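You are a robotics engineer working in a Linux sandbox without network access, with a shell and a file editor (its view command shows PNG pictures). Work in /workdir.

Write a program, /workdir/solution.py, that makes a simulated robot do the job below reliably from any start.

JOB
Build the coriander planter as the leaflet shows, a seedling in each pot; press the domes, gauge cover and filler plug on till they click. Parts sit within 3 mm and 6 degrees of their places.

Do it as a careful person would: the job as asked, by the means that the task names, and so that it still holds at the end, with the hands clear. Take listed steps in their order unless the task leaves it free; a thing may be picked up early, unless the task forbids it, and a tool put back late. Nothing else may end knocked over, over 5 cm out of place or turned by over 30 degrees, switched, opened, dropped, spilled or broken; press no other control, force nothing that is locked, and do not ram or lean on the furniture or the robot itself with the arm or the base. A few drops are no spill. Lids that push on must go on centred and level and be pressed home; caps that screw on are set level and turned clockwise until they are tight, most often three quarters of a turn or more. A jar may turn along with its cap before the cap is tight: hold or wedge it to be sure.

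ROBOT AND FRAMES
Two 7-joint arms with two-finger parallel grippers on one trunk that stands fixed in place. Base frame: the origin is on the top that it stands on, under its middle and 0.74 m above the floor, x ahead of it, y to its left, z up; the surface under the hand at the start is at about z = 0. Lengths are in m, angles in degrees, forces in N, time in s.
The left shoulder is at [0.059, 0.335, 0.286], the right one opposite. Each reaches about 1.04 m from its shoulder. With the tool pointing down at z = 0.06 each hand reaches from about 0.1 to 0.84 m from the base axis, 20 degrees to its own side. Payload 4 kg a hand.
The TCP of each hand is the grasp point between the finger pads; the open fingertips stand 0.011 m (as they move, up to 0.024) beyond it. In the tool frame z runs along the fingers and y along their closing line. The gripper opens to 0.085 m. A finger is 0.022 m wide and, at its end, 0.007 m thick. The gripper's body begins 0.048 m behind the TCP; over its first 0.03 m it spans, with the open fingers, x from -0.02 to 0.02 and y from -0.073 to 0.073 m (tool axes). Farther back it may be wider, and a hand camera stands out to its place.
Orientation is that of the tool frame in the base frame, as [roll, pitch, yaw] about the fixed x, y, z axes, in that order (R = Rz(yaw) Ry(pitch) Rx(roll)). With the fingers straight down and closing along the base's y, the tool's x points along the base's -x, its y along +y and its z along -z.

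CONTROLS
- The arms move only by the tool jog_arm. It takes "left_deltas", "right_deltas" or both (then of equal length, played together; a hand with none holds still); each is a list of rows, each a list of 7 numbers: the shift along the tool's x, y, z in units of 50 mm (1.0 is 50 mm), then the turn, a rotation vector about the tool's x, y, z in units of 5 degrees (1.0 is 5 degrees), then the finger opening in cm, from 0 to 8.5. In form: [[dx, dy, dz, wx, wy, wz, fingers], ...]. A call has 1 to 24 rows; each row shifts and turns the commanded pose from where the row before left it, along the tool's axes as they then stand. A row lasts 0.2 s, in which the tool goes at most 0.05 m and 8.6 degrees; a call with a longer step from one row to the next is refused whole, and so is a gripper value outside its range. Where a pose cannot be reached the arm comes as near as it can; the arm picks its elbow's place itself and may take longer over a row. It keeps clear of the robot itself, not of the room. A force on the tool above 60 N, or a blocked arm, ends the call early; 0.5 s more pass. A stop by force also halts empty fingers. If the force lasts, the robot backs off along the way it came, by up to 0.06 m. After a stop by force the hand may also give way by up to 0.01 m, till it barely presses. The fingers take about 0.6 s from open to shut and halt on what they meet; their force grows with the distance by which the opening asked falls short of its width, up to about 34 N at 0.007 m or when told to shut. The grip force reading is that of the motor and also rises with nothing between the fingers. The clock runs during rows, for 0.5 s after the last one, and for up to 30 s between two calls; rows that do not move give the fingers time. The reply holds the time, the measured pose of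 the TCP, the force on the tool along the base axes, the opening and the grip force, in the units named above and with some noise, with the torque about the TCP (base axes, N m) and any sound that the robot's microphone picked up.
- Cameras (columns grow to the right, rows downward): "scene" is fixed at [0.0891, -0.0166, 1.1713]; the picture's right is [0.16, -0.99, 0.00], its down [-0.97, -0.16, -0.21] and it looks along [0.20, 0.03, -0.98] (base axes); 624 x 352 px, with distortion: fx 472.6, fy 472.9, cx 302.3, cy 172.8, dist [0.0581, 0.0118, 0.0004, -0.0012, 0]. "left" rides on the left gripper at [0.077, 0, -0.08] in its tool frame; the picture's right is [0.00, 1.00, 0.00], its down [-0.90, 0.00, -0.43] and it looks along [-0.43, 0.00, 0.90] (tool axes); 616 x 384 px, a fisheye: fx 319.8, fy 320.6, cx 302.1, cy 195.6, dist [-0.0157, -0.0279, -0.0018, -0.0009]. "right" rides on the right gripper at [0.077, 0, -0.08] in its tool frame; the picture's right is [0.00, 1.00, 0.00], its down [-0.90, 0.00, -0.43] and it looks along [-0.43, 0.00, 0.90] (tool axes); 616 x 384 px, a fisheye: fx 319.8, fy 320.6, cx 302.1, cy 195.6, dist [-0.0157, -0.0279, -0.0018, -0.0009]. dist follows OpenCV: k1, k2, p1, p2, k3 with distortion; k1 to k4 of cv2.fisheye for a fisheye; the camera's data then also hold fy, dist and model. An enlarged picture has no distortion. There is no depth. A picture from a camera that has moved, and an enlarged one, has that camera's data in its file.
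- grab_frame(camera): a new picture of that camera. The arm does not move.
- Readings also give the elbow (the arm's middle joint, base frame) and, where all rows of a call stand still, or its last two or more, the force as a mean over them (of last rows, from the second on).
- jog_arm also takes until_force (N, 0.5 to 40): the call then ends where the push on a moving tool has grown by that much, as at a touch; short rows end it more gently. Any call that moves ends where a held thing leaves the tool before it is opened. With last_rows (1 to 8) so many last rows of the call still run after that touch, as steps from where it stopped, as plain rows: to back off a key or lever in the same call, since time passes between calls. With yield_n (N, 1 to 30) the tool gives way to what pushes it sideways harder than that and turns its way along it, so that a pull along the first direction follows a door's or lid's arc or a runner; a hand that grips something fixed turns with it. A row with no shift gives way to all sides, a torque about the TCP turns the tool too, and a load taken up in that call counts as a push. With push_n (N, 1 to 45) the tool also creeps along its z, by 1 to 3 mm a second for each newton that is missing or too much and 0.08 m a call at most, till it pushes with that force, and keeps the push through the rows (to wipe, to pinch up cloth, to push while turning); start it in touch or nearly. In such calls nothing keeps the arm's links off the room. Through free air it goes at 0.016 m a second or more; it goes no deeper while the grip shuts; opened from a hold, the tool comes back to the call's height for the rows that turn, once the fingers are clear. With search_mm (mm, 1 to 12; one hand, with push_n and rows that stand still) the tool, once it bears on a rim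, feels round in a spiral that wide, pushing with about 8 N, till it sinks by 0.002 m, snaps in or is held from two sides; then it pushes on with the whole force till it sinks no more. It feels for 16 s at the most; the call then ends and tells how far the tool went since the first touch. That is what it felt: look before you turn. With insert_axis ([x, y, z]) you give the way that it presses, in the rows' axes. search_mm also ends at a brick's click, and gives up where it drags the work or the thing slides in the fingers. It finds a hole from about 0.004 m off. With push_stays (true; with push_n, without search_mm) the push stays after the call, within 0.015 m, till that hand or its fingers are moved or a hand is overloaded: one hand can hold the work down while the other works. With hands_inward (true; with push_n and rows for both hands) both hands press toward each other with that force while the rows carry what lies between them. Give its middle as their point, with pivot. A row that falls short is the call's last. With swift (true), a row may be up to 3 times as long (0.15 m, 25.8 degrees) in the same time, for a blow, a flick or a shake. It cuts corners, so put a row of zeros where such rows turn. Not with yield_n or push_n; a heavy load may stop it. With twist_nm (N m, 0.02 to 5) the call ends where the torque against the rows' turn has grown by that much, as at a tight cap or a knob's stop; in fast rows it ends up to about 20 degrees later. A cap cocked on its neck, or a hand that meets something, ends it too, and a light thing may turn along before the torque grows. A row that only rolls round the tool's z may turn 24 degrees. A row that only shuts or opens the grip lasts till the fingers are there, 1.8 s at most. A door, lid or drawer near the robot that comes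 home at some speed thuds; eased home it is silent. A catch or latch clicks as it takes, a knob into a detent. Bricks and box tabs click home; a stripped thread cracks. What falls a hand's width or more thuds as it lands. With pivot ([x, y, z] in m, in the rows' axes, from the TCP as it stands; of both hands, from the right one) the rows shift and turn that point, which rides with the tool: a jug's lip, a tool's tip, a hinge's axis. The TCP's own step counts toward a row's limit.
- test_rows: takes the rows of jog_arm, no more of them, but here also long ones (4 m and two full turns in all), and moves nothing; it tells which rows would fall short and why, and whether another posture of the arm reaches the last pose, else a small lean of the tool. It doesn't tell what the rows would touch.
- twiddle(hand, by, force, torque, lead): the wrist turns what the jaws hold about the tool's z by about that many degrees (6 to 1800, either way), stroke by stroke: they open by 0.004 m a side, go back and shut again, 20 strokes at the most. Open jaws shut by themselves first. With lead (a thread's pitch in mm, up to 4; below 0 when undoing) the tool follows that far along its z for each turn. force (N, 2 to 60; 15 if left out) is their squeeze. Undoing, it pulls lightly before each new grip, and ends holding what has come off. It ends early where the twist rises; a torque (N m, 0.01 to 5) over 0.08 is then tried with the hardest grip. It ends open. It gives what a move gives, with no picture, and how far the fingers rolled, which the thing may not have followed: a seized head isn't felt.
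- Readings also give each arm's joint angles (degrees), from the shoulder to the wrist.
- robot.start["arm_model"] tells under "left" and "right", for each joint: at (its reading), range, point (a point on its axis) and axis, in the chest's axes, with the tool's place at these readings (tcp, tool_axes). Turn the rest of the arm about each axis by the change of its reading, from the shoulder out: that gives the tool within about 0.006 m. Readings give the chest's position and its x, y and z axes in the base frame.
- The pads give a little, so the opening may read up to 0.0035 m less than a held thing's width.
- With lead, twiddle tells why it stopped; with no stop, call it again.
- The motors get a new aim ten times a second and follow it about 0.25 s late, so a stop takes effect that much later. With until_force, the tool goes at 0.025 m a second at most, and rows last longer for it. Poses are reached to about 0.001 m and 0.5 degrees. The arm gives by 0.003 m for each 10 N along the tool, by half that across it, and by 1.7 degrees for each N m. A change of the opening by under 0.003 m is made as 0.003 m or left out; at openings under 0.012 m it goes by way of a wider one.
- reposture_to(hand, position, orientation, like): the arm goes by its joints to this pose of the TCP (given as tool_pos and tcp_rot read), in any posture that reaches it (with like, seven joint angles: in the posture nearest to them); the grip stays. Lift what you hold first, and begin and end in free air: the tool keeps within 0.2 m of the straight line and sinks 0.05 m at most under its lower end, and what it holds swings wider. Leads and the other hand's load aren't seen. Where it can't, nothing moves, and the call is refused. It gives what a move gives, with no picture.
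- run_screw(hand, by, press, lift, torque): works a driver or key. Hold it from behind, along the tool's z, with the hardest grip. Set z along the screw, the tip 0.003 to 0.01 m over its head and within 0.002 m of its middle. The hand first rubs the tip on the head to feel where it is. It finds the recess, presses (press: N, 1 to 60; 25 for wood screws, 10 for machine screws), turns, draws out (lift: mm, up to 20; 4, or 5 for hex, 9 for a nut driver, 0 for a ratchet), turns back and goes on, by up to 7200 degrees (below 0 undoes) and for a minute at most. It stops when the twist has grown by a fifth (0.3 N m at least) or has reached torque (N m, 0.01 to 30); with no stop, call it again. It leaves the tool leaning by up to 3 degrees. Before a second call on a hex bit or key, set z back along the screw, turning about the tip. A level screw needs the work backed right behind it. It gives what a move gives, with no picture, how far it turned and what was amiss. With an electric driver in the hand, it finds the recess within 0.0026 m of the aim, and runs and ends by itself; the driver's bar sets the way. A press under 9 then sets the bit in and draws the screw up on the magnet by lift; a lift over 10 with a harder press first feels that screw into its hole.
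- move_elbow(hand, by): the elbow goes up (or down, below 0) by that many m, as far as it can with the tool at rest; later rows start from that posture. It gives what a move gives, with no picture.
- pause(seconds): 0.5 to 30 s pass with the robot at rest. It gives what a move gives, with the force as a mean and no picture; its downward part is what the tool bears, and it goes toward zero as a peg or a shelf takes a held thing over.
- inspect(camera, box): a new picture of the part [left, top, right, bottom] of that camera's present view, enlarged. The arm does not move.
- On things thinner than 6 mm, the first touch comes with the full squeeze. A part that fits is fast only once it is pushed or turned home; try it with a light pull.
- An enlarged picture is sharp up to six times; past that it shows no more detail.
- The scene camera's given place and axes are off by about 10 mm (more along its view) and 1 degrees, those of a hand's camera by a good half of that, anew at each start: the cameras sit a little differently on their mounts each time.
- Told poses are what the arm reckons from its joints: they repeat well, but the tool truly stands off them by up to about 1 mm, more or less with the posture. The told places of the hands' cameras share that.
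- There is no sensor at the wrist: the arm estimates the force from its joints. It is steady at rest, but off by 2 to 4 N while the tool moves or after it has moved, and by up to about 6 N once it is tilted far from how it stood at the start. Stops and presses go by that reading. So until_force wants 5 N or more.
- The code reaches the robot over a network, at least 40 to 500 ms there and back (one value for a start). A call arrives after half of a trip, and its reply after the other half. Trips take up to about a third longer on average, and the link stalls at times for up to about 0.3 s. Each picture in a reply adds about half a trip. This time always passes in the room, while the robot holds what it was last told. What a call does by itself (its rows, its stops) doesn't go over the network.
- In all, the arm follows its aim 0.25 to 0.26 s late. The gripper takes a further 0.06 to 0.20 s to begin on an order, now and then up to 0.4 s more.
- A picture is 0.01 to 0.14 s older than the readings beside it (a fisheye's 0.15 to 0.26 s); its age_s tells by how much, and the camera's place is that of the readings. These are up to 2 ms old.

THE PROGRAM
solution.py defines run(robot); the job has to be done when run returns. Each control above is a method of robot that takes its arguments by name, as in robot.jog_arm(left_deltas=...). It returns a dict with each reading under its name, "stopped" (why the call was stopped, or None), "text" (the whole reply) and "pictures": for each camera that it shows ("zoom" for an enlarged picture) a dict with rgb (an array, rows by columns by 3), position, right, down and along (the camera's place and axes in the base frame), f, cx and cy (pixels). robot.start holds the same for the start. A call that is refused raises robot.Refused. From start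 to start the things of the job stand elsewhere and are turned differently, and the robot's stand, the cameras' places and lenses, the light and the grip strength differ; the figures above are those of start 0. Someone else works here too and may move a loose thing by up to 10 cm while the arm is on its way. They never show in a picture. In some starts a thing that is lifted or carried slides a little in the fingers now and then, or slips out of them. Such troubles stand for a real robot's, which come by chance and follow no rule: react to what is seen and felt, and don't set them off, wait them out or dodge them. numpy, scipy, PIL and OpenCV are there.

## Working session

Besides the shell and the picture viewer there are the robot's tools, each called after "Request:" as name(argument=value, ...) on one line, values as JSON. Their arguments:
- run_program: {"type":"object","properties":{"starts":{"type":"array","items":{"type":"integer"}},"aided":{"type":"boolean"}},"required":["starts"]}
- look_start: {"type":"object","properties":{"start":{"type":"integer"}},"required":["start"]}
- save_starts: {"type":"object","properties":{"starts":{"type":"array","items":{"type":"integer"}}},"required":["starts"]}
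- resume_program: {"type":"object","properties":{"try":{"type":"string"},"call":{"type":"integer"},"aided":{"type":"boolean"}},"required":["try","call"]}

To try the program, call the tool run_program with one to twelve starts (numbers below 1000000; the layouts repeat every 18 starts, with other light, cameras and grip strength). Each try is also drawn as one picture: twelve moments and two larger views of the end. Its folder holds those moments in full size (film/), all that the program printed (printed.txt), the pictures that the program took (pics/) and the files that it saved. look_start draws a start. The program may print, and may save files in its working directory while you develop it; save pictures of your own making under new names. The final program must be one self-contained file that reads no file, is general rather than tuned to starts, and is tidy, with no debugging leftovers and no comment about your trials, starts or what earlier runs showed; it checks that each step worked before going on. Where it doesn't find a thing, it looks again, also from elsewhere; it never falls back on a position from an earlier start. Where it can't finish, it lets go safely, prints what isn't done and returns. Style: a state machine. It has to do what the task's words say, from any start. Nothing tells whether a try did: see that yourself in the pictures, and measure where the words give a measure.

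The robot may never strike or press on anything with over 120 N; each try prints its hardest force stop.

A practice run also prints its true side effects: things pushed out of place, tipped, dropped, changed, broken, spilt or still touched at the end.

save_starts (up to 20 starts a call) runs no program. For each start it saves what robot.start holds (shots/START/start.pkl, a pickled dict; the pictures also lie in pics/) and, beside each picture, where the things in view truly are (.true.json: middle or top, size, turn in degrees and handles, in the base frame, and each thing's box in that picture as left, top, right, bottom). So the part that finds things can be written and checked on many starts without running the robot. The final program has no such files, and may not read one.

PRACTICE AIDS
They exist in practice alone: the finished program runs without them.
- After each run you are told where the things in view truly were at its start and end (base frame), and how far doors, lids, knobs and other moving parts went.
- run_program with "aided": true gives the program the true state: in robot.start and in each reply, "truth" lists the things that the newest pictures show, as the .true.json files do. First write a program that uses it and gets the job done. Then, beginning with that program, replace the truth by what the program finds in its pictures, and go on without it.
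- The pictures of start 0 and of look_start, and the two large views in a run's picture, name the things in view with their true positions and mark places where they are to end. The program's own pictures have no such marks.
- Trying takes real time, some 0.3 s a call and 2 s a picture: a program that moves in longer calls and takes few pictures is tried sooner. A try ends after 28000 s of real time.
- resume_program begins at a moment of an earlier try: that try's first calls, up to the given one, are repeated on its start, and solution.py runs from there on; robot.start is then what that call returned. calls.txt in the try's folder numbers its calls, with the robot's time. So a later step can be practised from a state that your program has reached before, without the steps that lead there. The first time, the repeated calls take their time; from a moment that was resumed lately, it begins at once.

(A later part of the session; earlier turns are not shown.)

Request:
run_program(starts=[136,111,112,109,116,119,120,122,123,125,108,110])

```text
start 136: the program ran to its end; ended at 1814 s after 887 calls; force stops 0; side effects: none; picture: runs/026_start136/film.png
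truly, at the start (base frame, m): planter deck middle [0.401, -0.059, 0.028], turned 81.0 degrees; clay wick middle [0.34, -0.282, 0.03], turned 141.0 degrees; plant pot middle [0.081, 0.082, 0.023], turned 84.0 degrees; coriander seedling middle [0.07, 0.249, 0.018], turned 73.0 degrees; clay wick middle [0.228, -0.392, 0.03], turned 115.0 degrees; plant pot middle [0.251, 0.227, 0.038], turned 85.0 degrees; coriander seedling middle [0.313, 0.317, 0.059], turned -179.0 degrees; clay wick middle [0.498, -0.492, 0.018], turned 12.0 degrees; plant pot middle [0.226, 0.141, 0.038], turned -25.0 degrees; coriander seedling middle [0.391, 0.354, 0.047], turned -81.0 degrees; clay wick middle [0.151, -0.468, 0.03], turned 92.0 degrees; plant pot middle [0.442, 0.199, 0.038], turned 27.0 degrees; coriander seedling middle [0.152, 0.176, 0.059], turned -94.0 degrees; gauge float middle [0.22, -0.47, 0.067], turned -90.0 degrees; plant dome middle [0.309, -0.606, 0.026], turned -101.0 degrees; plant dome middle [0.008, -0.159, 0.026], turned -178.0 degrees
truly, at the end (base frame, m): planter deck middle [0.24, -0.085, 0.09], turned -90.0 degrees; clay wick middle [0.241, -0.025, 0.036], turned -159.0 degrees; plant pot middle [0.241, -0.158, 0.077], turned -53.0 degrees; coriander seedling middle [0.243, -0.159, 0.102], turned 55.0 degrees; clay wick middle [0.24, -0.156, 0.036], turned 105.0 degrees; plant pot middle [0.24, -0.092, 0.077], turned 88.0 degrees; coriander seedling middle [0.24, -0.024, 0.102], turned -141.0 degrees; clay wick middle [0.24, 0.042, 0.036], turned 133.0 degrees; plant pot middle [0.239, -0.025, 0.077], turned -86.0 degrees; coriander seedling middle [0.242, 0.043, 0.102], turned -176.0 degrees; clay wick middle [0.241, -0.091, 0.036], turned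 -115.0 degrees; plant pot middle [0.241, 0.042, 0.077], turned -27.0 degrees; coriander seedling middle [0.241, -0.092, 0.102], turned -123.0 degrees; gauge float middle [0.265, -0.221, 0.073], turned 35.0 degrees; plant dome middle [0.241, 0.042, 0.13], turned 118.0 degrees; plant dome middle [0.241, -0.158, 0.13], turned 48.0 degrees
The planter is built.

start 111: the program ran to its end; ended at 1928 s after 926 calls; force stops 0; side effects: none; picture: runs/026_start111/film.png
truly, at the start (base frame, m): planter deck middle [0.455, 0.015, 0.028], turned -90.0 degrees; clay wick middle [0.385, -0.181, 0.03], turned 104.0 degrees; plant pot middle [0.312, 0.488, 0.023], turned 23.0 degrees; coriander seedling middle [0.175, 0.18, 0.047], turned -77.0 degrees; clay wick middle [0.173, -0.361, 0.018], turned 36.0 degrees; plant pot middle [0.278, 0.298, 0.038], turned 47.0 degrees; coriander seedling middle [0.459, 0.371, 0.059], turned -90.0 degrees; clay wick middle [0.356, -0.421, 0.018], turned -128.0 degrees; plant pot middle [0.391, 0.303, 0.038], turned -108.0 degrees; coriander seedling middle [0.129, 0.26, 0.018], turned -92.0 degrees; clay wick middle [0.377, -0.115, 0.03], turned 45.0 degrees; plant pot middle [0.484, 0.275, 0.038], turned -90.0 degrees; coriander seedling middle [0.592, 0.398, 0.018], turned -92.0 degrees; gauge float middle [0.27, -0.37, 0.067], turned -90.0 degrees; plant dome middle [0.447, -0.341, 0.038], turned 106.0 degrees; plant dome middle [0.174, -0.025, 0.035], turned 76.0 degrees
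truly, at the end (base frame, m): planter deck middle [0.291, 0.015, 0.09], turned -90.0 degrees; clay wick middle [0.29, 0.075, 0.036], turned 107.0 degrees; plant pot middle [0.291, -0.056, 0.077], turned -89.0 degrees; coriander seedling middle [0.29, 0.077, 0.102], turned -134.0 degrees; plant pot middle [0.291, 0.008, 0.077], turned 43.0 degrees; coriander seedling middle [0.291, 0.14, 0.102], turned -161.0 degrees; plant pot middle [0.291, 0.075, 0.077], turned -153.0 degrees; coriander seedling middle [0.291, -0.056, 0.102], turned -7.0 degrees; clay wick middle [0.29, 0.008, 0.036], turned 54.0 degrees; plant pot middle [0.29, 0.14, 0.077], turned -117.0 degrees; coriander seedling middle [0.292, 0.01, 0.102], turned 169.0 degrees; plant dome middle [0.291, 0.075, 0.13], turned -84.0 degrees; plant dome middle [0.291, -0.056, 0.13], turned 12.0 degrees; plant dome middle [0.291, 0.008, 0.13], turned 38.0 degrees; plant dome middle [0.29, 0.14, 0.13], turned -154.0 degrees; gauge cover middle [0.315, -0.121, 0.113], turned -47.0 degrees
insert: the filler plug sits askew in the fingers
grasp: the fingers missed the pot
The planter is built.

start 112: the program ran to its end; ended at 1655 s after 838 calls; force stops 0; side effects: none; picture: runs/026_start112/film.png
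truly, at the start (base frame, m): planter deck middle [0.455, -0.085, 0.028], turned -90.0 degrees; clay wick middle [0.305, -0.441, 0.03], turned 28.0 degrees; plant pot middle [0.422, 0.297, 0.038], turned 111.0 degrees; coriander seedling middle [0.339, 0.165, 0.059], turned 173.0 degrees; clay wick middle [0.203, -0.257, 0.03], turned 8.0 degrees; plant pot middle [0.146, 0.369, 0.023], turned -179.0 degrees; coriander seedling middle [0.125, 0.023, 0.018], turned 95.0 degrees; clay wick middle [0.377, -0.134, 0.03], turned 166.0 degrees; plant pot middle [0.331, 0.322, 0.038], turned -56.0 degrees; coriander seedling middle [0.504, 0.351, 0.047], turned -10.0 degrees; clay wick middle [0.295, -0.277, 0.03], turned 30.0 degrees; plant pot middle [0.406, 0.184, 0.038], turned -2.0 degrees; coriander seedling middle [0.512, 0.217, 0.059], turned -146.0 degrees; gauge float middle [0.27, -0.47, 0.067], turned -90.0 degrees; plant dome middle [0.188, -0.459, 0.038], turned 80.0 degrees; plant dome middle [0.318, -0.335, 0.051], turned -90.0 degrees
truly, at the end (base frame, m): planter deck middle [0.29, -0.084, 0.09], turned -90.0 degrees; clay wick middle [0.29, -0.024, 0.036], turned 151.0 degrees; plant pot middle [0.289, 0.043, 0.077], turned 85.0 degrees; coriander seedling middle [0.29, -0.024, 0.102], turned 124.0 degrees; clay wick middle [0.291, -0.09, 0.036], turned 6.0 degrees; plant pot middle [0.289, -0.156, 0.077], turned 45.0 degrees; coriander seedling middle [0.288, -0.155, 0.102], turned -169.0 degrees; clay wick middle [0.291, 0.042, 0.036], turned -138.0 degrees; plant pot middle [0.291, -0.089, 0.077], turned -137.0 degrees; coriander seedling middle [0.291, -0.089, 0.102], turned -70.0 degrees; plant pot middle [0.292, -0.023, 0.077], turned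 -12.0 degrees; coriander seedling middle [0.288, 0.041, 0.102], turned -155.0 degrees; gauge float middle [0.314, -0.22, 0.073], turned -18.0 degrees; plant dome middle [0.292, -0.023, 0.13], turned 96.0 degrees; plant dome middle [0.289, 0.043, 0.13], turned -23.0 degrees; plant dome middle [0.291, -0.089, 0.13], turned -175.0 degrees
grasp: the right hand lost its part
carry: the right hand lost its part
grasp: the dome is not where it was seen
The planter is built.

start 109: the program ran to its end; ended at 1814 s after 825 calls; force stops 0; side effects: none; picture: runs/026_start109/film.png
truly, at the start (base frame, m): planter deck middle [0.418, 0.062, 0.028], turned -89.0 degrees; clay wick middle [0.179, -0.342, 0.018], turned 144.0 degrees; plant pot middle [0.144, 0.215, 0.023], turned -89.0 degrees; coriander seedling middle [0.238, 0.306, 0.059], turned -148.0 degrees; clay wick middle [0.226, -0.38, 0.03], turned 32.0 degrees; plant pot middle [0.496, 0.396, 0.038], turned 92.0 degrees; coriander seedling middle [0.287, 0.506, 0.018], turned 12.0 degrees; clay wick middle [0.308, -0.333, 0.03], turned 159.0 degrees; plant pot middle [0.17, 0.328, 0.026], turned 177.0 degrees; coriander seedling middle [0.518, 0.307, 0.059], turned -39.0 degrees; clay wick middle [0.372, -0.291, 0.03], turned 0.0 degrees; plant pot middle [0.439, 0.3, 0.038], turned -32.0 degrees; coriander seedling middle [0.366, 0.419, 0.059], turned 4.0 degrees; gauge float middle [0.27, -0.37, 0.067], turned -90.0 degrees; plant dome middle [0.216, -0.212, 0.038], turned -141.0 degrees; plant dome middle [0.313, -0.244, 0.038], turned -105.0 degrees
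truly, at the end (base frame, m): planter deck middle [0.288, 0.017, 0.09], turned -90.0 degrees; plant pot middle [0.288, -0.056, 0.077], turned -163.0 degrees; coriander seedling middle [0.289, 0.012, 0.102], turned -168.0 degrees; plant pot middle [0.287, 0.076, 0.077], turned 26.0 degrees; coriander seedling middle [0.287, -0.057, 0.102], turned 7.0 degrees; clay wick middle [0.288, 0.077, 0.036], turned -121.0 degrees; plant pot middle [0.289, 0.01, 0.077], turned 17.0 degrees; coriander seedling middle [0.289, 0.143, 0.102], turned -62.0 degrees; clay wick middle [0.288, 0.144, 0.036], turned 24.0 degrees; plant pot middle [0.289, 0.142, 0.077], turned -51.0 degrees; coriander seedling middle [0.287, 0.075, 0.102], turned -44.0 degrees; gauge float middle [0.312, -0.119, 0.073], turned 9.0 degrees; plant dome middle [0.288, -0.056, 0.13], turned -61.0 degrees; plant dome middle [0.289, 0.01, 0.13], turned 48.0 degrees; plant dome middle [0.289, 0.142, 0.13], turned -18.0 degrees; plant dome middle [0.287, 0.076, 0.13], turned -150.0 degrees
grasp: the hand met something on its way to the pot
The planter is built.

start 116: the program ran to its end; ended at 1637 s after 737 calls; force stops 2, the hardest at 60 N; side effects: none; picture: runs/026_start116/film.png
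truly, at the start (base frame, m): planter deck middle [0.405, -0.085, 0.028], turned -90.0 degrees; clay wick middle [0.128, -0.229, 0.018], turned -110.0 degrees; plant pot middle [0.149, 0.184, 0.038], turned 47.0 degrees; coriander seedling middle [0.216, 0.351, 0.047], turned 169.0 degrees; clay wick middle [0.319, -0.131, 0.03], turned 134.0 degrees; plant pot middle [0.081, -0.033, 0.023], turned -88.0 degrees; coriander seedling middle [0.246, 0.21, 0.059], turned 78.0 degrees; clay wick middle [0.359, -0.495, 0.03], turned -106.0 degrees; plant pot middle [0.343, 0.258, 0.038], turned -2.0 degrees; coriander seedling middle [0.392, 0.4, 0.018], turned -1.0 degrees; clay wick middle [0.154, -0.325, 0.03], turned 92.0 degrees; plant pot middle [0.473, 0.185, 0.038], turned -84.0 degrees; coriander seedling middle [0.311, 0.332, 0.059], turned 9.0 degrees; gauge float middle [0.22, -0.47, 0.067], turned -90.0 degrees; plant dome middle [0.277, -0.482, 0.038], turned -38.0 degrees; plant dome middle [0.216, -0.319, 0.038], turned 157.0 degrees
truly, at the end (base frame, m): planter deck middle [0.299, -0.068, 0.093], turned -134.0 degrees; clay wick middle [0.312, -0.085, 0.036], turned -24.0 degrees; plant pot middle [0.295, -0.072, 0.079], turned -10.0 degrees; coriander seedling middle [0.216, 0.351, 0.047], turned 169.0 degrees; clay wick middle [0.338, -0.025, 0.036], turned 140.0 degrees; plant pot middle [0.191, 0.042, 0.038], turned 11.0 degrees; coriander seedling middle [0.246, 0.21, 0.059], turned 78.0 degrees; clay wick middle [0.364, 0.036, 0.036], turned 71.0 degrees; plant pot middle [0.341, -0.025, 0.081], turned -87.0 degrees; coriander seedling middle [0.392, 0.4, 0.018], turned -1.0 degrees; clay wick middle [0.285, -0.146, 0.036], turned 54.0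 degrees; plant pot middle [0.387, 0.022, 0.083], turned -179.0 degrees; coriander seedling middle [0.311, 0.332, 0.059], turned 9.0 degrees; plant dome middle [0.286, -0.45, 0.038], turned -36.0 degrees; plant dome middle [0.216, -0.319, 0.038], turned 157.0 degrees; plant dome middle [0.342, -0.374, 0.038], turned 93.0 degrees
reset: the right arm stopped on its way (stopped in row 5 (right hand): the force on the tool passed its limit at 60 N (the readings are from after the stop); the commanded pose is now the measured one)
reset: the spot for the pot is not free
reset: the right arm stopped on its way (it fell short)
carry: the right arm stopped on its way (it fell short)
carry: the right arm stopped on its way (stopped in row 10 (right hand): the force on the tool passed its limit at 60 N (the readings are from after the stop); the commanded pose is now the measured one)
carry: the right arm stopped on its way (it fell short)
carry: the right arm stopped on its way (it fell short)
carry: the right arm stopped on its way (it fell short)
carry: the right arm stopped on its way (it fell short)
carry: the right arm stopped on its way (it fell short)
carry: the right arm stopped on its way (it fell short)
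reset: the spot for the pot is not free
reset: the spot for the pot is not free
grasp: the hand met something on its way to the pot
insert: the pot does not go in
Not fitted: pot, seedling, seedling, seedling, seedling, dome, dome, dome, dome

start 119: the program ran to its end; ended at 1783 s after 877 calls; force stops 0; side effects: none; picture: runs/026_start119/film.png
truly, at the start (base frame, m): planter deck middle [0.467, 0.035, 0.028], turned 96.0 degrees; clay wick middle [0.52, -0.309, 0.03], turned -78.0 degrees; plant pot middle [0.147, 0.197, 0.023], turned 34.0 degrees; coriander seedling middle [0.124, 0.242, 0.018], turned 100.0 degrees; clay wick middle [0.433, -0.401, 0.03], turned -36.0 degrees; plant pot middle [0.278, 0.284, 0.038], turned -29.0 degrees; coriander seedling middle [0.335, 0.408, 0.059], turned 54.0 degrees; clay wick middle [0.182, -0.391, 0.018], turned 178.0 degrees; plant pot middle [0.401, 0.275, 0.038], turned -90.0 degrees; coriander seedling middle [0.268, 0.416, 0.059], turned 130.0 degrees; clay wick middle [0.232, -0.382, 0.03], turned 59.0 degrees; plant pot middle [0.516, 0.429, 0.038], turned 5.0 degrees; coriander seedling middle [0.451, 0.401, 0.059], turned -95.0 degrees; gauge float middle [0.27, -0.37, 0.067], turned -90.0 degrees; plant dome middle [0.195, -0.283, 0.038], turned -12.0 degrees; plant dome middle [0.656, -0.329, 0.026], turned 23.0 degrees
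truly, at the end (base frame, m): planter deck middle [0.29, 0.016, 0.09], turned -90.0 degrees; clay wick middle [0.29, 0.075, 0.036], turned 5.0 degrees; plant pot middle [0.291, -0.055, 0.077], turned -43.0 degrees; coriander seedling middle [0.293, -0.055, 0.102], turned -22.0 degrees; clay wick middle [0.291, 0.141, 0.036], turned -10.0 degrees; plant pot middle [0.289, 0.008, 0.077], turned -74.0 degrees; coriander seedling middle [0.29, 0.073, 0.102], turned -42.0 degrees; clay wick middle [0.291, 0.009, 0.036], turned -135.0 degrees; plant pot middle [0.29, 0.14, 0.077], turned -144.0 degrees; coriander seedling middle [0.288, 0.008, 0.102], turned 137.0 degrees; clay wick middle [0.291, -0.057, 0.036], turned -160.0 degrees; plant pot middle [0.29, 0.075, 0.077], turned -90.0 degrees; coriander seedling middle [0.29, 0.141, 0.102], turned -141.0 degrees; gauge float middle [0.314, -0.122, 0.073], turned -51.0 degrees; plant dome middle [0.291, -0.055, 0.13], turned -157.0 degrees; plant dome middle [0.289, 0.008, 0.13], turned 70.0 degrees
grasp: the dome is not where it was seen
The planter is built.

start 120: the program ran to its end; ended at 1831 s after 827 calls; force stops 0; side effects: none; picture: runs/026_start120/film.png
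truly, at the start (base frame, m): planter deck middle [0.437, 0.045, 0.028], turned 84.0 degrees; clay wick middle [0.401, -0.31, 0.03], turned 138.0 degrees; plant pot middle [0.138, 0.304, 0.023], turned 114.0 degrees; coriander seedling middle [0.474, 0.288, 0.059], turned 13.0 degrees; clay wick middle [0.223, -0.377, 0.03], turned -140.0 degrees; plant pot middle [0.134, 0.196, 0.023], turned -88.0 degrees; coriander seedling middle [0.397, 0.451, 0.047], turned -85.0 degrees; clay wick middle [0.206, -0.309, 0.03], turned 47.0 degrees; plant pot middle [0.313, 0.258, 0.038], turned 52.0 degrees; coriander seedling middle [0.401, 0.37, 0.059], turned -90.0 degrees; clay wick middle [0.289, -0.335, 0.03], turned 108.0 degrees; plant pot middle [0.314, 0.402, 0.038], turned 106.0 degrees; coriander seedling middle [0.598, 0.326, 0.018], turned 68.0 degrees; gauge float middle [0.27, -0.37, 0.067], turned -90.0 degrees; plant dome middle [0.199, -0.247, 0.038], turned 46.0 degrees; plant dome middle [0.394, -0.238, 0.038], turned 80.0 degrees
truly, at the end (base frame, m): planter deck middle [0.29, 0.016, 0.09], turned -90.0 degrees; clay wick middle [0.289, 0.009, 0.036], turned -147.0 degrees; plant pot middle [0.291, -0.054, 0.077], turned -145.0 degrees; coriander seedling middle [0.291, 0.143, 0.102], turned -28.0 degrees; clay wick middle [0.29, -0.057, 0.036], turned 172.0 degrees; plant pot middle [0.291, 0.01, 0.077], turned -177.0 degrees; coriander seedling middle [0.289, 0.01, 0.102], turned -134.0 degrees; clay wick middle [0.291, 0.141, 0.036], turned 67.0 degrees; plant pot middle [0.288, 0.076, 0.077], turned 18.0 degrees; coriander seedling middle [0.288, 0.077, 0.102], turned -152.0 degrees; clay wick middle [0.291, 0.075, 0.036], turned 158.0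 degrees; plant pot middle [0.29, 0.143, 0.077], turned 23.0 degrees; coriander seedling middle [0.292, -0.054, 0.102], turned -88.0 degrees; gauge float middle [0.314, -0.121, 0.073], turned -20.0 degrees; plant dome middle [0.291, -0.054, 0.13], turned 66.0 degrees; plant dome middle [0.291, 0.01, 0.13], turned 118.0 degrees
reset: the spot for the wick is not free
The planter is built.

start 122: the program ran to its end; ended at 1707 s after 809 calls; force stops 0; side effects: none; picture: runs/026_start122/film.png
truly, at the start (base frame, m): planter deck middle [0.455, 0.015, 0.028], turned -90.0 degrees; clay wick middle [0.392, -0.225, 0.03], turned 143.0 degrees; plant pot middle [0.134, 0.392, 0.023], turned -90.0 degrees; coriander seedling middle [0.503, 0.264, 0.059], turned 77.0 degrees; clay wick middle [0.17, -0.052, 0.018], turned -107.0 degrees; plant pot middle [0.194, 0.256, 0.038], turned -118.0 degrees; coriander seedling middle [0.445, 0.224, 0.059], turned 10.0 degrees; clay wick middle [0.158, -0.163, 0.006], turned 85.0 degrees; plant pot middle [0.524, 0.396, 0.038], turned 100.0 degrees; coriander seedling middle [0.404, 0.452, 0.047], turned -77.0 degrees; clay wick middle [0.381, -0.383, 0.03], turned -39.0 degrees; plant pot middle [0.399, 0.365, 0.038], turned 74.0 degrees; coriander seedling middle [0.341, 0.233, 0.059], turned -87.0 degrees; gauge float middle [0.27, -0.37, 0.067], turned -90.0 degrees; plant dome middle [0.165, -0.402, 0.033], turned 96.0 degrees; plant dome middle [0.174, -0.235, 0.034], turned -95.0 degrees
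truly, at the end (base frame, m): planter deck middle [0.291, 0.015, 0.09], turned -90.0 degrees; clay wick middle [0.289, 0.009, 0.036], turned -178.0 degrees; plant pot middle [0.291, -0.058, 0.077], turned -38.0 degrees; coriander seedling middle [0.292, 0.141, 0.102], turned 136.0 degrees; clay wick middle [0.289, 0.075, 0.036], turned -141.0 degrees; plant pot middle [0.292, 0.009, 0.077], turned -122.0 degrees; coriander seedling middle [0.29, 0.009, 0.102], turned -22.0 degrees; clay wick middle [0.29, -0.056, 0.036], turned -54.0 degrees; plant pot middle [0.292, 0.142, 0.077], turned 50.0 degrees; coriander seedling middle [0.29, -0.058, 0.102], turned -170.0 degrees; clay wick middle [0.291, 0.141, 0.036], turned -13.0 degrees; plant pot middle [0.291, 0.076, 0.077], turned 23.0 degrees; coriander seedling middle [0.291, 0.075, 0.102], turned -44.0 degrees; gauge float middle [0.314, -0.121, 0.073], turned -31.0 degrees; plant dome middle [0.292, 0.142, 0.13], turned -138.0 degrees; plant dome middle [0.291, -0.058, 0.13], turned 142.0 degrees
The planter is built.

start 123: the program ran to its end; ended at 1895 s after 722 calls; force stops 0; side effects: none; picture: runs/026_start123/film.png
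truly, at the start (base frame, m): planter deck middle [0.455, -0.085, 0.028], turned -90.0 degrees; clay wick middle [0.235, -0.291, 0.03], turned -172.0 degrees; plant pot middle [0.195, 0.152, 0.038], turned -83.0 degrees; coriander seedling middle [0.12, 0.034, 0.018], turned -93.0 degrees; clay wick middle [0.317, -0.28, 0.03], turned 180.0 degrees; plant pot middle [0.214, 0.333, 0.038], turned -65.0 degrees; coriander seedling middle [0.25, 0.219, 0.059], turned 118.0 degrees; clay wick middle [0.285, -0.424, 0.03], turned 41.0 degrees; plant pot middle [0.429, 0.167, 0.038], turned -74.0 degrees; coriander seedling middle [0.51, 0.35, 0.047], turned -95.0 degrees; clay wick middle [0.451, -0.306, 0.03], turned 114.0 degrees; plant pot middle [0.298, 0.393, 0.023], turned 47.0 degrees; coriander seedling middle [0.442, 0.255, 0.059], turned -31.0 degrees; gauge float middle [0.27, -0.47, 0.067], turned -90.0 degrees; plant dome middle [0.231, -0.354, 0.038], turned -52.0 degrees; plant dome middle [0.318, -0.335, 0.051], turned -90.0 degrees
truly, at the end (base frame, m): planter deck middle [0.29, -0.085, 0.09], turned -90.0 degrees; clay wick middle [0.29, -0.157, 0.036], turned -150.0 degrees; plant pot middle [0.291, -0.025, 0.077], turned -125.0 degrees; coriander seedling middle [0.289, -0.158, 0.102], turned 142.0 degrees; plant pot middle [0.29, -0.091, 0.077], turned -55.0 degrees; coriander seedling middle [0.289, -0.09, 0.102], turned 71.0 degrees; clay wick middle [0.291, -0.025, 0.036], turned 125.0 degrees; plant pot middle [0.29, 0.042, 0.077], turned -119.0 degrees; coriander seedling middle [0.289, 0.041, 0.102], turned -163.0 degrees; clay wick middle [0.29, 0.042, 0.036], turned 154.0 degrees; plant pot middle [0.29, -0.158, 0.077], turned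 -69.0 degrees; coriander seedling middle [0.29, -0.026, 0.102], turned -59.0 degrees; gauge float middle [0.314, -0.222, 0.073], turned -5.0 degrees; plant dome middle [0.231, -0.354, 0.038], turned -52.0 degrees; plant dome middle [0.318, -0.335, 0.051], turned -90.0 degrees; plant dome middle [0.537, -0.565, 0.026], turned 108.0 degrees
insert: the right hand lost its part
search: the right arm refused a change of posture
Not fitted: seedling, dome, dome, dome, dome

start 125: the program ran to its end; ended at 2027 s after 918 calls; force stops 0; side effects: none; picture: runs/026_start125/film.png
truly, at the start (base frame, m): planter deck middle [0.455, 0.015, 0.028], turned -90.0 degrees; clay wick middle [0.504, -0.3, 0.03], turned -154.0 degrees; plant pot middle [0.263, 0.253, 0.038], turned 158.0 degrees; coriander seedling middle [0.171, 0.247, 0.047], turned 77.0 degrees; clay wick middle [0.174, -0.31, 0.018], turned 138.0 degrees; plant pot middle [0.498, 0.479, 0.023], turned 5.0 degrees; coriander seedling middle [0.318, 0.433, 0.059], turned 127.0 degrees; clay wick middle [0.331, -0.437, 0.006], turned 9.0 degrees; plant pot middle [0.373, 0.294, 0.038], turned -30.0 degrees; coriander seedling middle [0.416, 0.504, 0.018], turned 177.0 degrees; clay wick middle [0.493, -0.397, 0.03], turned 3.0 degrees; plant pot middle [0.496, 0.234, 0.038], turned -104.0 degrees; coriander seedling middle [0.226, 0.374, 0.059], turned -110.0 degrees; gauge float middle [0.27, -0.37, 0.067], turned -90.0 degrees; plant dome middle [0.188, -0.253, 0.038], turned 57.0 degrees; plant dome middle [0.37, -0.24, 0.038], turned -152.0 degrees
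truly, at the end (base frame, m): planter deck middle [0.29, 0.016, 0.09], turned -90.0 degrees; clay wick middle [0.291, 0.075, 0.036], turned -68.0 degrees; plant pot middle [0.29, 0.01, 0.077], turned 138.0 degrees; coriander seedling middle [0.15, 0.228, 0.047], turned 136.0 degrees; clay wick middle [0.29, -0.057, 0.036], turned 88.0 degrees; plant pot middle [0.291, -0.056, 0.077], turned -18.0 degrees; coriander seedling middle [0.289, 0.143, 0.102], turned 146.0 degrees; clay wick middle [0.291, 0.009, 0.036], turned 21.0 degrees; plant pot middle [0.291, 0.076, 0.077], turned 26.0 degrees; coriander seedling middle [0.416, 0.504, 0.018], turned 177.0 degrees; clay wick middle [0.29, 0.141, 0.036], turned 114.0 degrees; plant pot middle [0.289, 0.142, 0.077], turned -139.0 degrees; coriander seedling middle [0.226, 0.374, 0.059], turned -110.0 degrees; gauge float middle [0.314, -0.12, 0.073], turned 13.0 degrees; plant dome middle [0.331, -0.454, 0.039], turned 112.0 degrees; plant dome middle [0.37, -0.24, 0.038], turned -152.0 degrees
grasp: the right arm stopped on its way (it fell short)
grasp: the right arm stopped on its way (it fell short)
reach: the right arm finds no way to the wick
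reach: the left arm finds no way to the wick
Not fitted: seedling, seedling, seedling, dome, dome, dome, dome

start 108: the program ran to its end; ended at 1798 s after 808 calls; force stops 0; side effects: none; picture: runs/026_start108/film.png
truly, at the start (base frame, m): planter deck middle [0.439, 0.048, 0.028], turned 98.0 degrees; clay wick middle [0.226, -0.239, 0.03], turned 12.0 degrees; plant pot middle [0.194, 0.265, 0.038], turned -1.0 degrees; coriander seedling middle [0.378, 0.454, 0.047], turned -69.0 degrees; clay wick middle [0.329, -0.269, 0.03], turned 135.0 degrees; plant pot middle [0.309, 0.496, 0.023], turned 143.0 degrees; coriander seedling middle [0.322, 0.309, 0.059], turned -42.0 degrees; clay wick middle [0.371, -0.239, 0.03], turned -15.0 degrees; plant pot middle [0.478, 0.295, 0.038], turned -30.0 degrees; coriander seedling middle [0.21, 0.356, 0.059], turned -150.0 degrees; clay wick middle [0.425, -0.226, 0.03], turned 179.0 degrees; plant pot middle [0.471, 0.493, 0.023], turned -179.0 degrees; coriander seedling middle [0.386, 0.341, 0.059], turned 99.0 degrees; gauge float middle [0.27, -0.37, 0.067], turned -90.0 degrees; plant dome middle [0.212, -0.425, 0.033], turned 35.0 degrees; plant dome middle [0.197, -0.299, 0.038], turned -167.0 degrees
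truly, at the end (base frame, m): planter deck middle [0.288, 0.014, 0.09], turned -91.0 degrees; clay wick middle [0.287, -0.058, 0.036], turned 10.0 degrees; plant pot middle [0.289, 0.073, 0.077], turned -73.0 degrees; coriander seedling middle [0.29, 0.138, 0.102], turned -143.0 degrees; clay wick middle [0.288, 0.008, 0.036], turned -165.0 degrees; plant pot middle [0.288, 0.007, 0.077], turned 56.0 degrees; coriander seedling middle [0.287, 0.008, 0.102], turned -1.0 degrees; clay wick middle [0.289, 0.14, 0.036], turned 69.0 degrees; plant pot middle [0.289, 0.139, 0.077], turned -45.0 degrees; coriander seedling middle [0.289, -0.06, 0.102], turned 121.0 degrees; clay wick middle [0.289, 0.074, 0.036], turned -121.0 degrees; plant pot middle [0.288, -0.059, 0.077], turned 118.0 degrees; coriander seedling middle [0.289, 0.075, 0.102], turned 20.0 degrees; gauge float middle [0.31, -0.123, 0.073], turned 14.0 degrees; plant dome middle [0.288, -0.059, 0.13], turned -174.0 degrees; plant dome middle [0.289, 0.073, 0.13], turned -178.0 degrees
verify: the wick is not home
grasp: the fingers missed the gauge cover
The planter is built.

start 110: the program ran to its end; ended at 1621 s after 817 calls; force stops 0; side effects: none; picture: runs/026_start110/film.png
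truly, at the start (base frame, m): planter deck middle [0.405, -0.035, 0.028], turned -90.0 degrees; clay wick middle [0.296, -0.289, 0.03], turned 11.0 degrees; plant pot middle [0.08, 0.231, 0.023], turned -116.0 degrees; coriander seedling middle [0.235, 0.236, 0.059], turned -127.0 degrees; clay wick middle [0.251, -0.399, 0.03], turned -24.0 degrees; plant pot middle [0.463, 0.448, 0.023], turned -4.0 degrees; coriander seedling middle [0.227, 0.312, 0.059], turned -76.0 degrees; clay wick middle [0.306, -0.332, 0.03], turned -90.0 degrees; plant pot middle [0.351, 0.225, 0.038], turned -90.0 degrees; coriander seedling middle [0.277, 0.18, 0.059], turned 176.0 degrees; clay wick middle [0.293, -0.37, 0.03], turned -34.0 degrees; plant pot middle [0.472, 0.238, 0.038], turned -167.0 degrees; coriander seedling middle [0.386, 0.384, 0.059], turned -33.0 degrees; gauge float middle [0.22, -0.42, 0.067], turned -90.0 degrees; plant dome middle [0.229, -0.277, 0.038], turned 134.0 degrees; plant dome middle [0.089, -0.469, 0.026], turned -152.0 degrees
truly, at the end (base frame, m): planter deck middle [0.239, -0.036, 0.09], turned -90.0 degrees; clay wick middle [0.24, 0.024, 0.036], turned -3.0 degrees; plant pot middle [0.238, -0.108, 0.077], turned -112.0 degrees; coriander seedling middle [0.239, -0.041, 0.102], turned -158.0 degrees; clay wick middle [0.24, -0.041, 0.036], turned 135.0 degrees; plant pot middle [0.239, -0.041, 0.077], turned -61.0 degrees; coriander seedling middle [0.239, -0.11, 0.102], turned -116.0 degrees; clay wick middle [0.239, 0.091, 0.036], turned 4.0 degrees; plant pot middle [0.239, 0.023, 0.077], turned -148.0 degrees; coriander seedling middle [0.239, 0.022, 0.102], turned 137.0 degrees; clay wick middle [0.24, -0.108, 0.036], turned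 101.0 degrees; plant pot middle [0.239, 0.089, 0.077], turned 140.0 degrees; coriander seedling middle [0.239, 0.088, 0.102], turned -102.0 degrees; gauge float middle [0.264, -0.172, 0.073], turned -8.0 degrees; plant dome middle [0.239, 0.089, 0.13], turned -175.0 degrees; plant dome middle [0.239, 0.023, 0.13], turned -46.0 degrees
The planter is built.
```

```bash
cd /workdir && cp solution.py tmp/solution_026.py && rm -rf src_old8 && cp -r src src_old8 && cat lg.sh && grep -n "SETBACK\|leant\|REFUSED\|END\|thud" runs/026_start116/log.txt | cut -c1-230
```

```text
#!/bin/bash
# lg.sh run from to
awk -v a=${2:-0} -v b=${3:-9999} '{ if (match($0,/ c[0-9]+ cpu/)) c=substr($0,RSTART+2,RLENGTH-6)+0; if (c>=a && c<=b) print }' runs/$1/log.txt | sed -E 's/^\[ *[0-9.]+ (c[0-9]+) cpu[0-9]+\]/\1/; s/jog_arm //; s/\(right hand\)|\(left hand\)//; s/  +/ /g' | cut -c1-${W:-200}
368:[ 941.0 c435 cpu398] SETBACK reset the right arm stopped on its way (stopped in row 5 (right hand): the force on the tool passed its limit at 60 N (the readings are from after the stop); the commanded pose is now the measured 
374:[ 954.7 c445 cpu404] SETBACK reset the spot for the pot is not free
395:[1019.4 c468 cpu421] SETBACK reset the right arm stopped on its way (it fell short)
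416:[1082.5 c497 cpu443] SETBACK carry the right arm stopped on its way (it fell short)
434:[1121.5 c516 cpu451] SETBACK carry the right arm stopped on its way (stopped in row 10 (right hand): the force on the tool passed its limit at 60 N (the readings are from after the stop); the commanded pose is now the measured
451:[1160.7 c535 cpu459] SETBACK carry the right arm stopped on its way (it fell short)
468:[1207.7 c555 cpu469] SETBACK carry the right arm stopped on its way (it fell short)
485:[1246.7 c574 cpu478] SETBACK carry the right arm stopped on its way (it fell short)
503:[1285.1 c593 cpu485] SETBACK carry the right arm stopped on its way (it fell short)
520:[1325.7 c612 cpu493] SETBACK carry the right arm stopped on its way (it fell short)
543:[1392.9 c641 cpu511] SETBACK carry the right arm stopped on its way (it fell short)
550:[1408.5 c651 cpu518] SETBACK reset the spot for the pot is not free
556:[1430.1 c661 cpu525] SETBACK reset the spot for the pot is not free
570:[1470.2 c677 cpu534] SETBACK grasp the hand met something on its way to the pot
621:[1617.6 c729 cpu573] SETBACK insert the pot does not go in
630:[1637.3 c737 cpu574] END setbacks 15
```

```bash
cd /workdir && grep -n "SETBACK\|leant\|REFUSED\|END\|thud" runs/026_start123/log.txt runs/026_start125/log.txt | cut -c1-260; for r in 136 111 112 109 119 120 122 108 110; do echo == $r; grep "SETBACK\|leant\|REFUSED\|thud" runs/026_start$r/log.txt | cut -c1-200; done
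```

```text
runs/026_start123/log.txt:300:[ 847.8 c323 cpu341] REFUSED reposture_to it found no way there; nothing moved {'position': [0.289, -0.091, 0.179], 'orientation': [-179.999, -0.059, 45.132], 'like': [-99.628, -17.878, -132.317, 117.332, -16.857, 51.585, 21.651]}
runs/026_start123/log.txt:482:[1347.2 c513 cpu414] SETBACK insert the right hand lost its part
runs/026_start123/log.txt:513:[1453.9 c556 cpu441] REFUSED reposture_to it found no way there; nothing moved {'position': [0.066, -0.444, 0.25], 'orientation': [-168.116, -15.489, 45.879], 'like': [-30.997, -14.298, 49.57, 129.315, 5.021, 78.805, 123.584]} [[-
runs/026_start123/log.txt:515:[1456.8 c557 cpu441] REFUSED reposture_to it found no way there; nothing moved {'position': [0.066, -0.444, 0.25], 'orientation': [-168.116, -15.489, 45.879], 'like': [-30.997, -14.298, 49.57, 129.315, 5.021, 78.805, 123.584]} [[-
runs/026_start123/log.txt:517:[1458.7 c558 cpu441] REFUSED reposture_to it found no way there; nothing moved {'position': [0.066, -0.444, 0.25], 'orientation': [-168.116, -15.489, 45.879], 'like': [-30.997, -14.298, 49.57, 129.315, 5.021, 78.805, 123.584]} [[-
runs/026_start123/log.txt:519:[1460.6 c559 cpu441] REFUSED reposture_to it found no way there; nothing moved {'position': [0.066, -0.444, 0.25], 'orientation': [-168.116, -15.489, 45.879], 'like': [-30.997, -14.298, 49.57, 129.315, 5.021, 78.805, 123.584]} [[-
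runs/026_start123/log.txt:520:[1460.6 c559 cpu441] SETBACK search the right arm refused a change of posture
runs/026_start123/log.txt:612:[1894.3 c717 cpu548] END setbacks 2
runs/026_start125/log.txt:75:[ 259.4 c97 cpu217] SETBACK grasp the right arm stopped on its way (it fell short)
runs/026_start125/log.txt:83:[ 288.8 c107 cpu226] SETBACK grasp the right arm stopped on its way (it fell short)
runs/026_start125/log.txt:91:[ 317.8 c117 cpu235] SETBACK reach the right arm finds no way to the wick
runs/026_start125/log.txt:205:[ 705.0 c297 cpu336] SETBACK reach the left arm finds no way to the wick
runs/026_start125/log.txt:217:[ 761.9 c314 cpu353] REFUSED reposture_to it found no way there; nothing moved {'position': [0.33, -0.407, 0.289], 'orientation': [-177.694, -45.276, -110.119], 'like': [-123.027, -20.668, -129.51, 110.516, 26.008, 77.002, -125.56
runs/026_start125/log.txt:730:[2027.3 c917 cpu658] END setbacks 4
== 136
== 111
[ 570.2 c271 cpu297] SETBACK insert the filler plug sits askew in the fingers
[ 807.5 c376 cpu356] SETBACK grasp the fingers missed the pot
== 112
[1173.9 c585 cpu454] SETBACK grasp the right hand lost its part
[1212.0 c604 cpu466]     reposture_to {'hand': 'right'} [473.1, -312.5, 273.5] F [0.5, 2.6, -0.6] gap 0.0 heard: thud | stopped (right hand): the held thing left the tool
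[1213.3 c604 cpu466] SETBACK carry the right hand lost its part
[1250.3 c625 cpu481] SETBACK grasp the dome is not where it was seen
== 109
[ 837.5 c390 cpu355] SETBACK grasp the hand met something on its way to the pot
[ 998.2 c455 cpu407] REFUSED reposture_to it found no way there; nothing moved {'position': [0.531, -0.02, 0.193], 'orientation': [-148.428, 5.901, -67.05], 'like': [41.89, 23.89, 11.36, 109.623, -16.
[ 998.2 c455 cpu407] REFUSED reposture_to it found no way there; nothing moved {'position': [0.596, 0.014, 0.282], 'orientation': [-131.431, -17.776, -47.717], 'like': [48.945, 21.895, 17.48, 108.161,
[1497.0 c691 cpu497] REFUSED reposture_to it found no way there; nothing moved {'position': [0.471, -0.152, 0.229], 'orientation': [-146.016, -47.699, -115.392], 'like': [30.855, 31.044, -5.742, 110.4
[1497.0 c691 cpu497] REFUSED reposture_to it found no way there; nothing moved {'position': [0.479, -0.177, 0.224], 'orientation': [-138.278, -36.551, -124.643], 'like': [33.844, 32.016, -8.774, 106.5
== 119
[1504.1 c737 cpu526] SETBACK grasp the dome is not where it was seen
== 120
[ 408.6 c161 cpu269] SETBACK reset the spot for the wick is not free
== 122
[ 311.8 c125 cpu236] REFUSED reposture_to it found no way there; nothing moved {'position': [0.295, 0.26, 0.342], 'orientation': [-157.871, -46.668, 25.68], 'like': [44.281, 23.871, -44.291, 99.112, -
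[ 311.8 c125 cpu236] REFUSED reposture_to it found no way there; nothing moved {'position': [0.301, 0.276, 0.385], 'orientation': [-163.598, -58.225, 48.073], 'like': [31.657, 22.649, -50.803, 102.408
== 108
[ 346.8 c134 cpu238] SETBACK verify the wick is not home
[ 695.4 c302 cpu305] SETBACK grasp the fingers missed the gauge cover
[1757.3 c783 cpu512] REFUSED reposture_to it found no way there; nothing moved {'position': [0.56, 0.025, 0.345], 'orientation': [149.457, -37.434, 60.572], 'like': [53.946, 16.688, 10.975, 98.35, 38.
[1757.3 c783 cpu512] REFUSED reposture_to it found no way there; nothing moved {'position': [0.599, 0.067, 0.389], 'orientation': [141.803, -46.541, 70.111], 'like': [54.837, 18.57, 13.78, 95.9, 50.89
[1759.0 c784 cpu512] REFUSED reposture_to it found no way there; nothing moved {'position': [0.599, 0.067, 0.389], 'orientation': [141.803, -46.541, 70.111], 'like': [54.837, 18.57, 13.78, 95.9, 50.89
== 110
```

View /workdir/runs/026_start116/film.png

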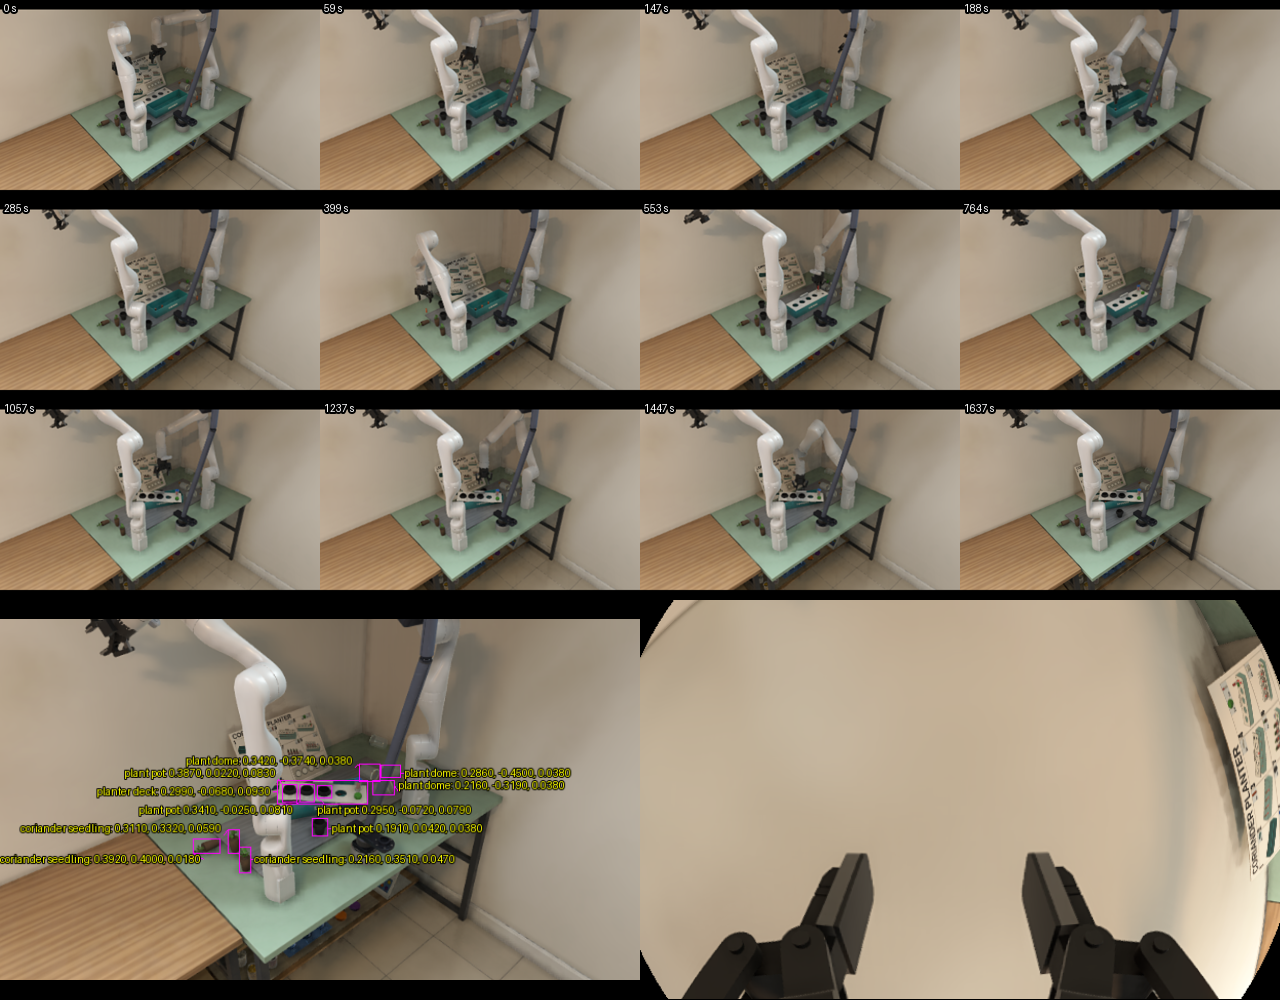

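```bash
cd /workdir && W=260 ./lg.sh 026_start116 400 500; sed -n 425,447p runs/026_start116/calls.txt | cut -c1-200
```

```text
c401 REACH right pot@[150, 184, 38] ax[-0.0, -0.0, 1.0] b0.90
c402 GRASP right 
c403 aim pot@[149, 184, 37] ax[-0.0, 0.0, 1.0] b0.90 all 0.85 close 0.80/0.8 
c406 {'until_force': 9} [149.3, 184.2, 74.2] F [0.6, 1.5, 2.5] gap 0.0631 
c407 shut 43.1 39.2
c408 held pot@[149, 184, 37] ax[-0.0, 0.0, 1.0] b0.90 gap 43.1 w 46.7 open 62.7 cost 0.0 tilt 0 slant 0 foot [-0.0, 0.0, 62.9] ax [ 0. -0. -1.]
c408 CARRY right 
c410 seat [240.2, -89.9, 50.3] yaw -90.05 b0.85
c411 in hand foot [0.1, 0.8, 64.0] ax [ 0.006 -0.001 -1. ] b0.53 53 52 21 13 17
c412 {'until_force': 8} [239.8, -89.6, 161.8] F [-0.7, 1.0, 2.7] gap 0.0431 
c412 INSERT right 
c413 seat [240.3, -90.0, 50.3] yaw -90.07 b0.79
c413 in hand foot [-1.9, 0.5, 65.3] ax [ 0.021 0. -1. ] b0.56 49 50 18 32 33
c414 {'until_force': 7} [240.9, -89.0, 154.4] F [0.9, 0.1, 0.8] gap 0.0431 
c415 {'until_force': 6} [240.8, -89.6, 114.7] F [0.5, -1.9, 3.6] gap 0.0431 stopped in row 15 : touch
c415 let go [241.0, -90.3, 49.3] rel seat [0.3, 0.7, -1.0] 
c416 {} [240.9, -89.6, 114.7] F [0.6, -2.1, 3.1] gap 0.0561 
c417 {} [239.2, -90.6, 185.2] F [-0.3, -0.1, 1.5] gap 0.0561 
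c417 VERIFY right 
c418 check pot [0.0, 0.3, -0.3] tilt 0.4 b0.79/0.8 ok
c418 CHOOSE right 
c418 APPROACH right pot@[82, -33, 25] ax[-0.96, 0.14, 0.25] b0.57
c421 elbow off [-62.8, -32.6, -47.4] room 176.3 [18.6, -38.9, -90.1, 132.6, -3.2, 42.7, -100.2]
c422 REACH right pot@[81, -32, 22] ax[-0.96, 0.14, 0.23] b0.79
c424 reposture_to {'hand': 'right'} [53.6, -55.5, 253.9] F [-1.1, 1.0, 2.3] gap 0.0851 
c425 reposture_to {'hand': 'right'} [111.9, -36.4, 250.2] F [0.5, -0.2, 0.0] gap 0.0851 
c426 GRASP right 
c427 aim pot@[81, -32, 22] ax[-0.96, 0.14, 0.23] b0.79 all 0.80 close 0.84/0.5 
c430 {'until_force': 9} [95.5, -33.9, 30.8] F [0.1, 3.3, 0.6] gap 0.0561 
c431 shut 38.7 39.7
c432 held pot@[81, -32, 22] ax[-0.96, 0.14, 0.23] b0.79 gap 38.7 w 40.0 open 56.0 cost 10.3 tilt 14 slant 90 foot [-13.0, 0.0, 11.6] ax [ 1. 0. -0.]
c432 RESET right 
c434 reposture_to {'hand': 'right'} [397.9, -10.4, 249.6] F [-0.6, -0.4, 1.1] gap 0.0387 
c435 {} [398.8, -9.2, 120.7] F [-2.6, -3.0, 6.7] gap 0.0381 stopped in row 5 : the force on the tool passed its limit at 60 N (the readings are from after the stop)
c435 elbow off [-13.5, -10.4, 11.9] room 193.7 [14.7, 36.4, -30.0, 101.0, 6.0, 43.5, 76.8]
c435 SETBACK reset the right arm stopped on its way (stopped in row 5 : the force on the tool passed its limit at 60 N (the readings are from after the stop); the commanded pose is now the measured one)
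c435 RECOVER right 
c436 RESET right 
c438 in hand foot [-12.4, -0.2, 17.4] ax [ 1. -0.002 -0.031] b0.49 24 38 47 42 39
c439 {'until_force': 7} [393.8, -113.8, 91.5] F [1.6, -1.5, 2.3] gap 0.0381 stopped in row 2 : touch
c440 {'until_force': 5} [394.5, -113.4, 90.7] F [2.4, -1.3, 4.3] gap 0.0381 stopped in row 5 : touch
c445 SETBACK reset the spot for the pot is not free
c445 RECOVER right 
c446 RESET right 
c448 elbow off [-14.5, 27.6, -3.0] room 288.2 [49.4, 22.0, 23.4, 130.6, -1.0, 21.7, -47.1]
c449 in hand foot [-10.8, -0.2, 16.9] ax [ 0.997 -0.001 -0.071] b0.47 47 42 42 43 45
c450 {'until_force': 7} [373.2, -193.0, 55.9] F [-0.3, 1.5, 2.1] gap 0.0381 
c451 {'until_force': 5} [374.5, -191.9, 44.6] F [-0.6, 1.3, 3.4] gap 0.0381 
c451 let go [367.0, -188.9, 26.2] rel seat [32.8, 126.8, -24.0] 
c453 CHOOSE right 
c453 APPROACH right pot@[390, -198, 35] ax[0.92, -0.33, 0.22] b1.00
c456 elbow off [-18.6, 14.9, -4.3] room 300.0 [87.2, 20.5, 41.2, 114.5, 17.1, 60.5, -150.1]
c457 REACH right pot@[396, -201, 34] ax[0.91, -0.35, 0.22] b0.77
c460 elbow off [8.9, -52.0, 0.3] room 80.2 [5.6, 39.1, -4.1, 95.0, -9.3, 66.0, -24.9]
c460 GRASP right 
c461 aim pot@[397, -201, 34] ax[0.91, -0.34, 0.23] b0.77 all 0.66 close 0.42/0.8 
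c464 {'until_force': 9} [411.7, -207.1, 45.9] F [0.6, 0.5, 1.0] gap 0.0724 
c465 shut 51.7 38.5
c466 held pot@[397, -201, 34] ax[0.91, -0.34, 0.23] b0.77 gap 51.7 w 56.0 open 72.0 cost 4.2 tilt 22 slant 55 foot [-30.8, -0.0, 30.5] ax [ 0.819 0. -0.574]
c466 RESET right 
c468 {} [399.2, -88.0, 110.1] F [12.4, -6.2, 18.5] gap 0.0508 
c468 elbow off [-6.0, -92.5, -53.4] room 61.3 [-35.0, 58.4, -50.9, 118.9, -28.8, 27.8, 125.0]
c468 SETBACK reset the right arm stopped on its way (it fell short)
c468 RECOVER right 
c470 RESET right 
c472 in hand foot [-29.5, -0.0, 28.2] ax [ 0.821 0. -0.572] b0.39 39 19 28 27 31
c473 {'until_force': 7} [393.0, -143.2, 60.9] F [2.4, -0.7, 0.9] gap 0.0508 
c474 {'until_force': 5} [393.3, -143.4, 50.6] F [3.6, -0.1, 2.9] gap 0.0508 stopped in row 13 : touch
c474 let go [390.2, -138.0, 10.2] rel seat [-18.2, 150.0, -40.0] 
c477 CHOOSE right 
c477 APPROACH right pot@[390, -138, 37] ax[0.0, -0.0, 1.0] b1.00
c483 CHOOSE right 
c483 SEARCH right 
c485 CHOOSE right 
c485 APPROACH right pot@[375, -135, 36] ax[-0.78, 0.6, 0.16] b0.48
c489 REACH right pot@[384, -139, 37] ax[0.0, 0.0, 1.0] b0.75
c490 GRASP right 
c491 aim pot@[385, -139, 38] ax[0.0, 0.0, 1.0] b0.75 all 0.71 close 0.67/0.8 
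c494 {'until_force': 9} [385.1, -138.9, 74.9] F [-0.7, 0.4, 3.1] gap 0.0631 
c495 shut 42.9 37.9
c496 held pot@[385, -139, 38] ax[0.0, 0.0, 1.0] b0.75 gap 42.5 w 46.7 open 62.7 cost 0.0 tilt 0 slant 0 foot [0.0, -0.0, 62.9] ax [-0. 0. -1.]
c496 CARRY right 
c497 {} [243.2, -155.6, 198.5] F [0.0, -7.8, 57.5] gap 0.0444 
c497 SETBACK carry the right arm stopped on its way (it fell short)
c497 RECOVER right 
c498 RESET right 
c500 in hand foot [-0.9, 1.1, 63.8] ax [ 0.002 -0.001 -1. ] b0.70 
425 920.9 s reposture_to
426 922.5 s jog_arm
427 922.7 s inspect
428 926.3 s jog_arm
429 926.4 s test_rows
430 929.3 s jog_arm
431 931.2 s jog_arm
432 933.0 s jog_arm
433 936.7 s jog_arm
434 939.4 s reposture_to
435 941.0 s jog_arm
436 942.9 s jog_arm
437 945.0 s jog_arm
438 945.1 s inspect
439 946.8 s jog_arm
440 948.5 s jog_arm
441 950.4 s jog_arm
442 951.8 s jog_arm
443 951.9 s inspect
444 954.7 s jog_arm
445 954.8 s inspect
446 961.1 s jog_arm
447 967.3 s jog_arm
```

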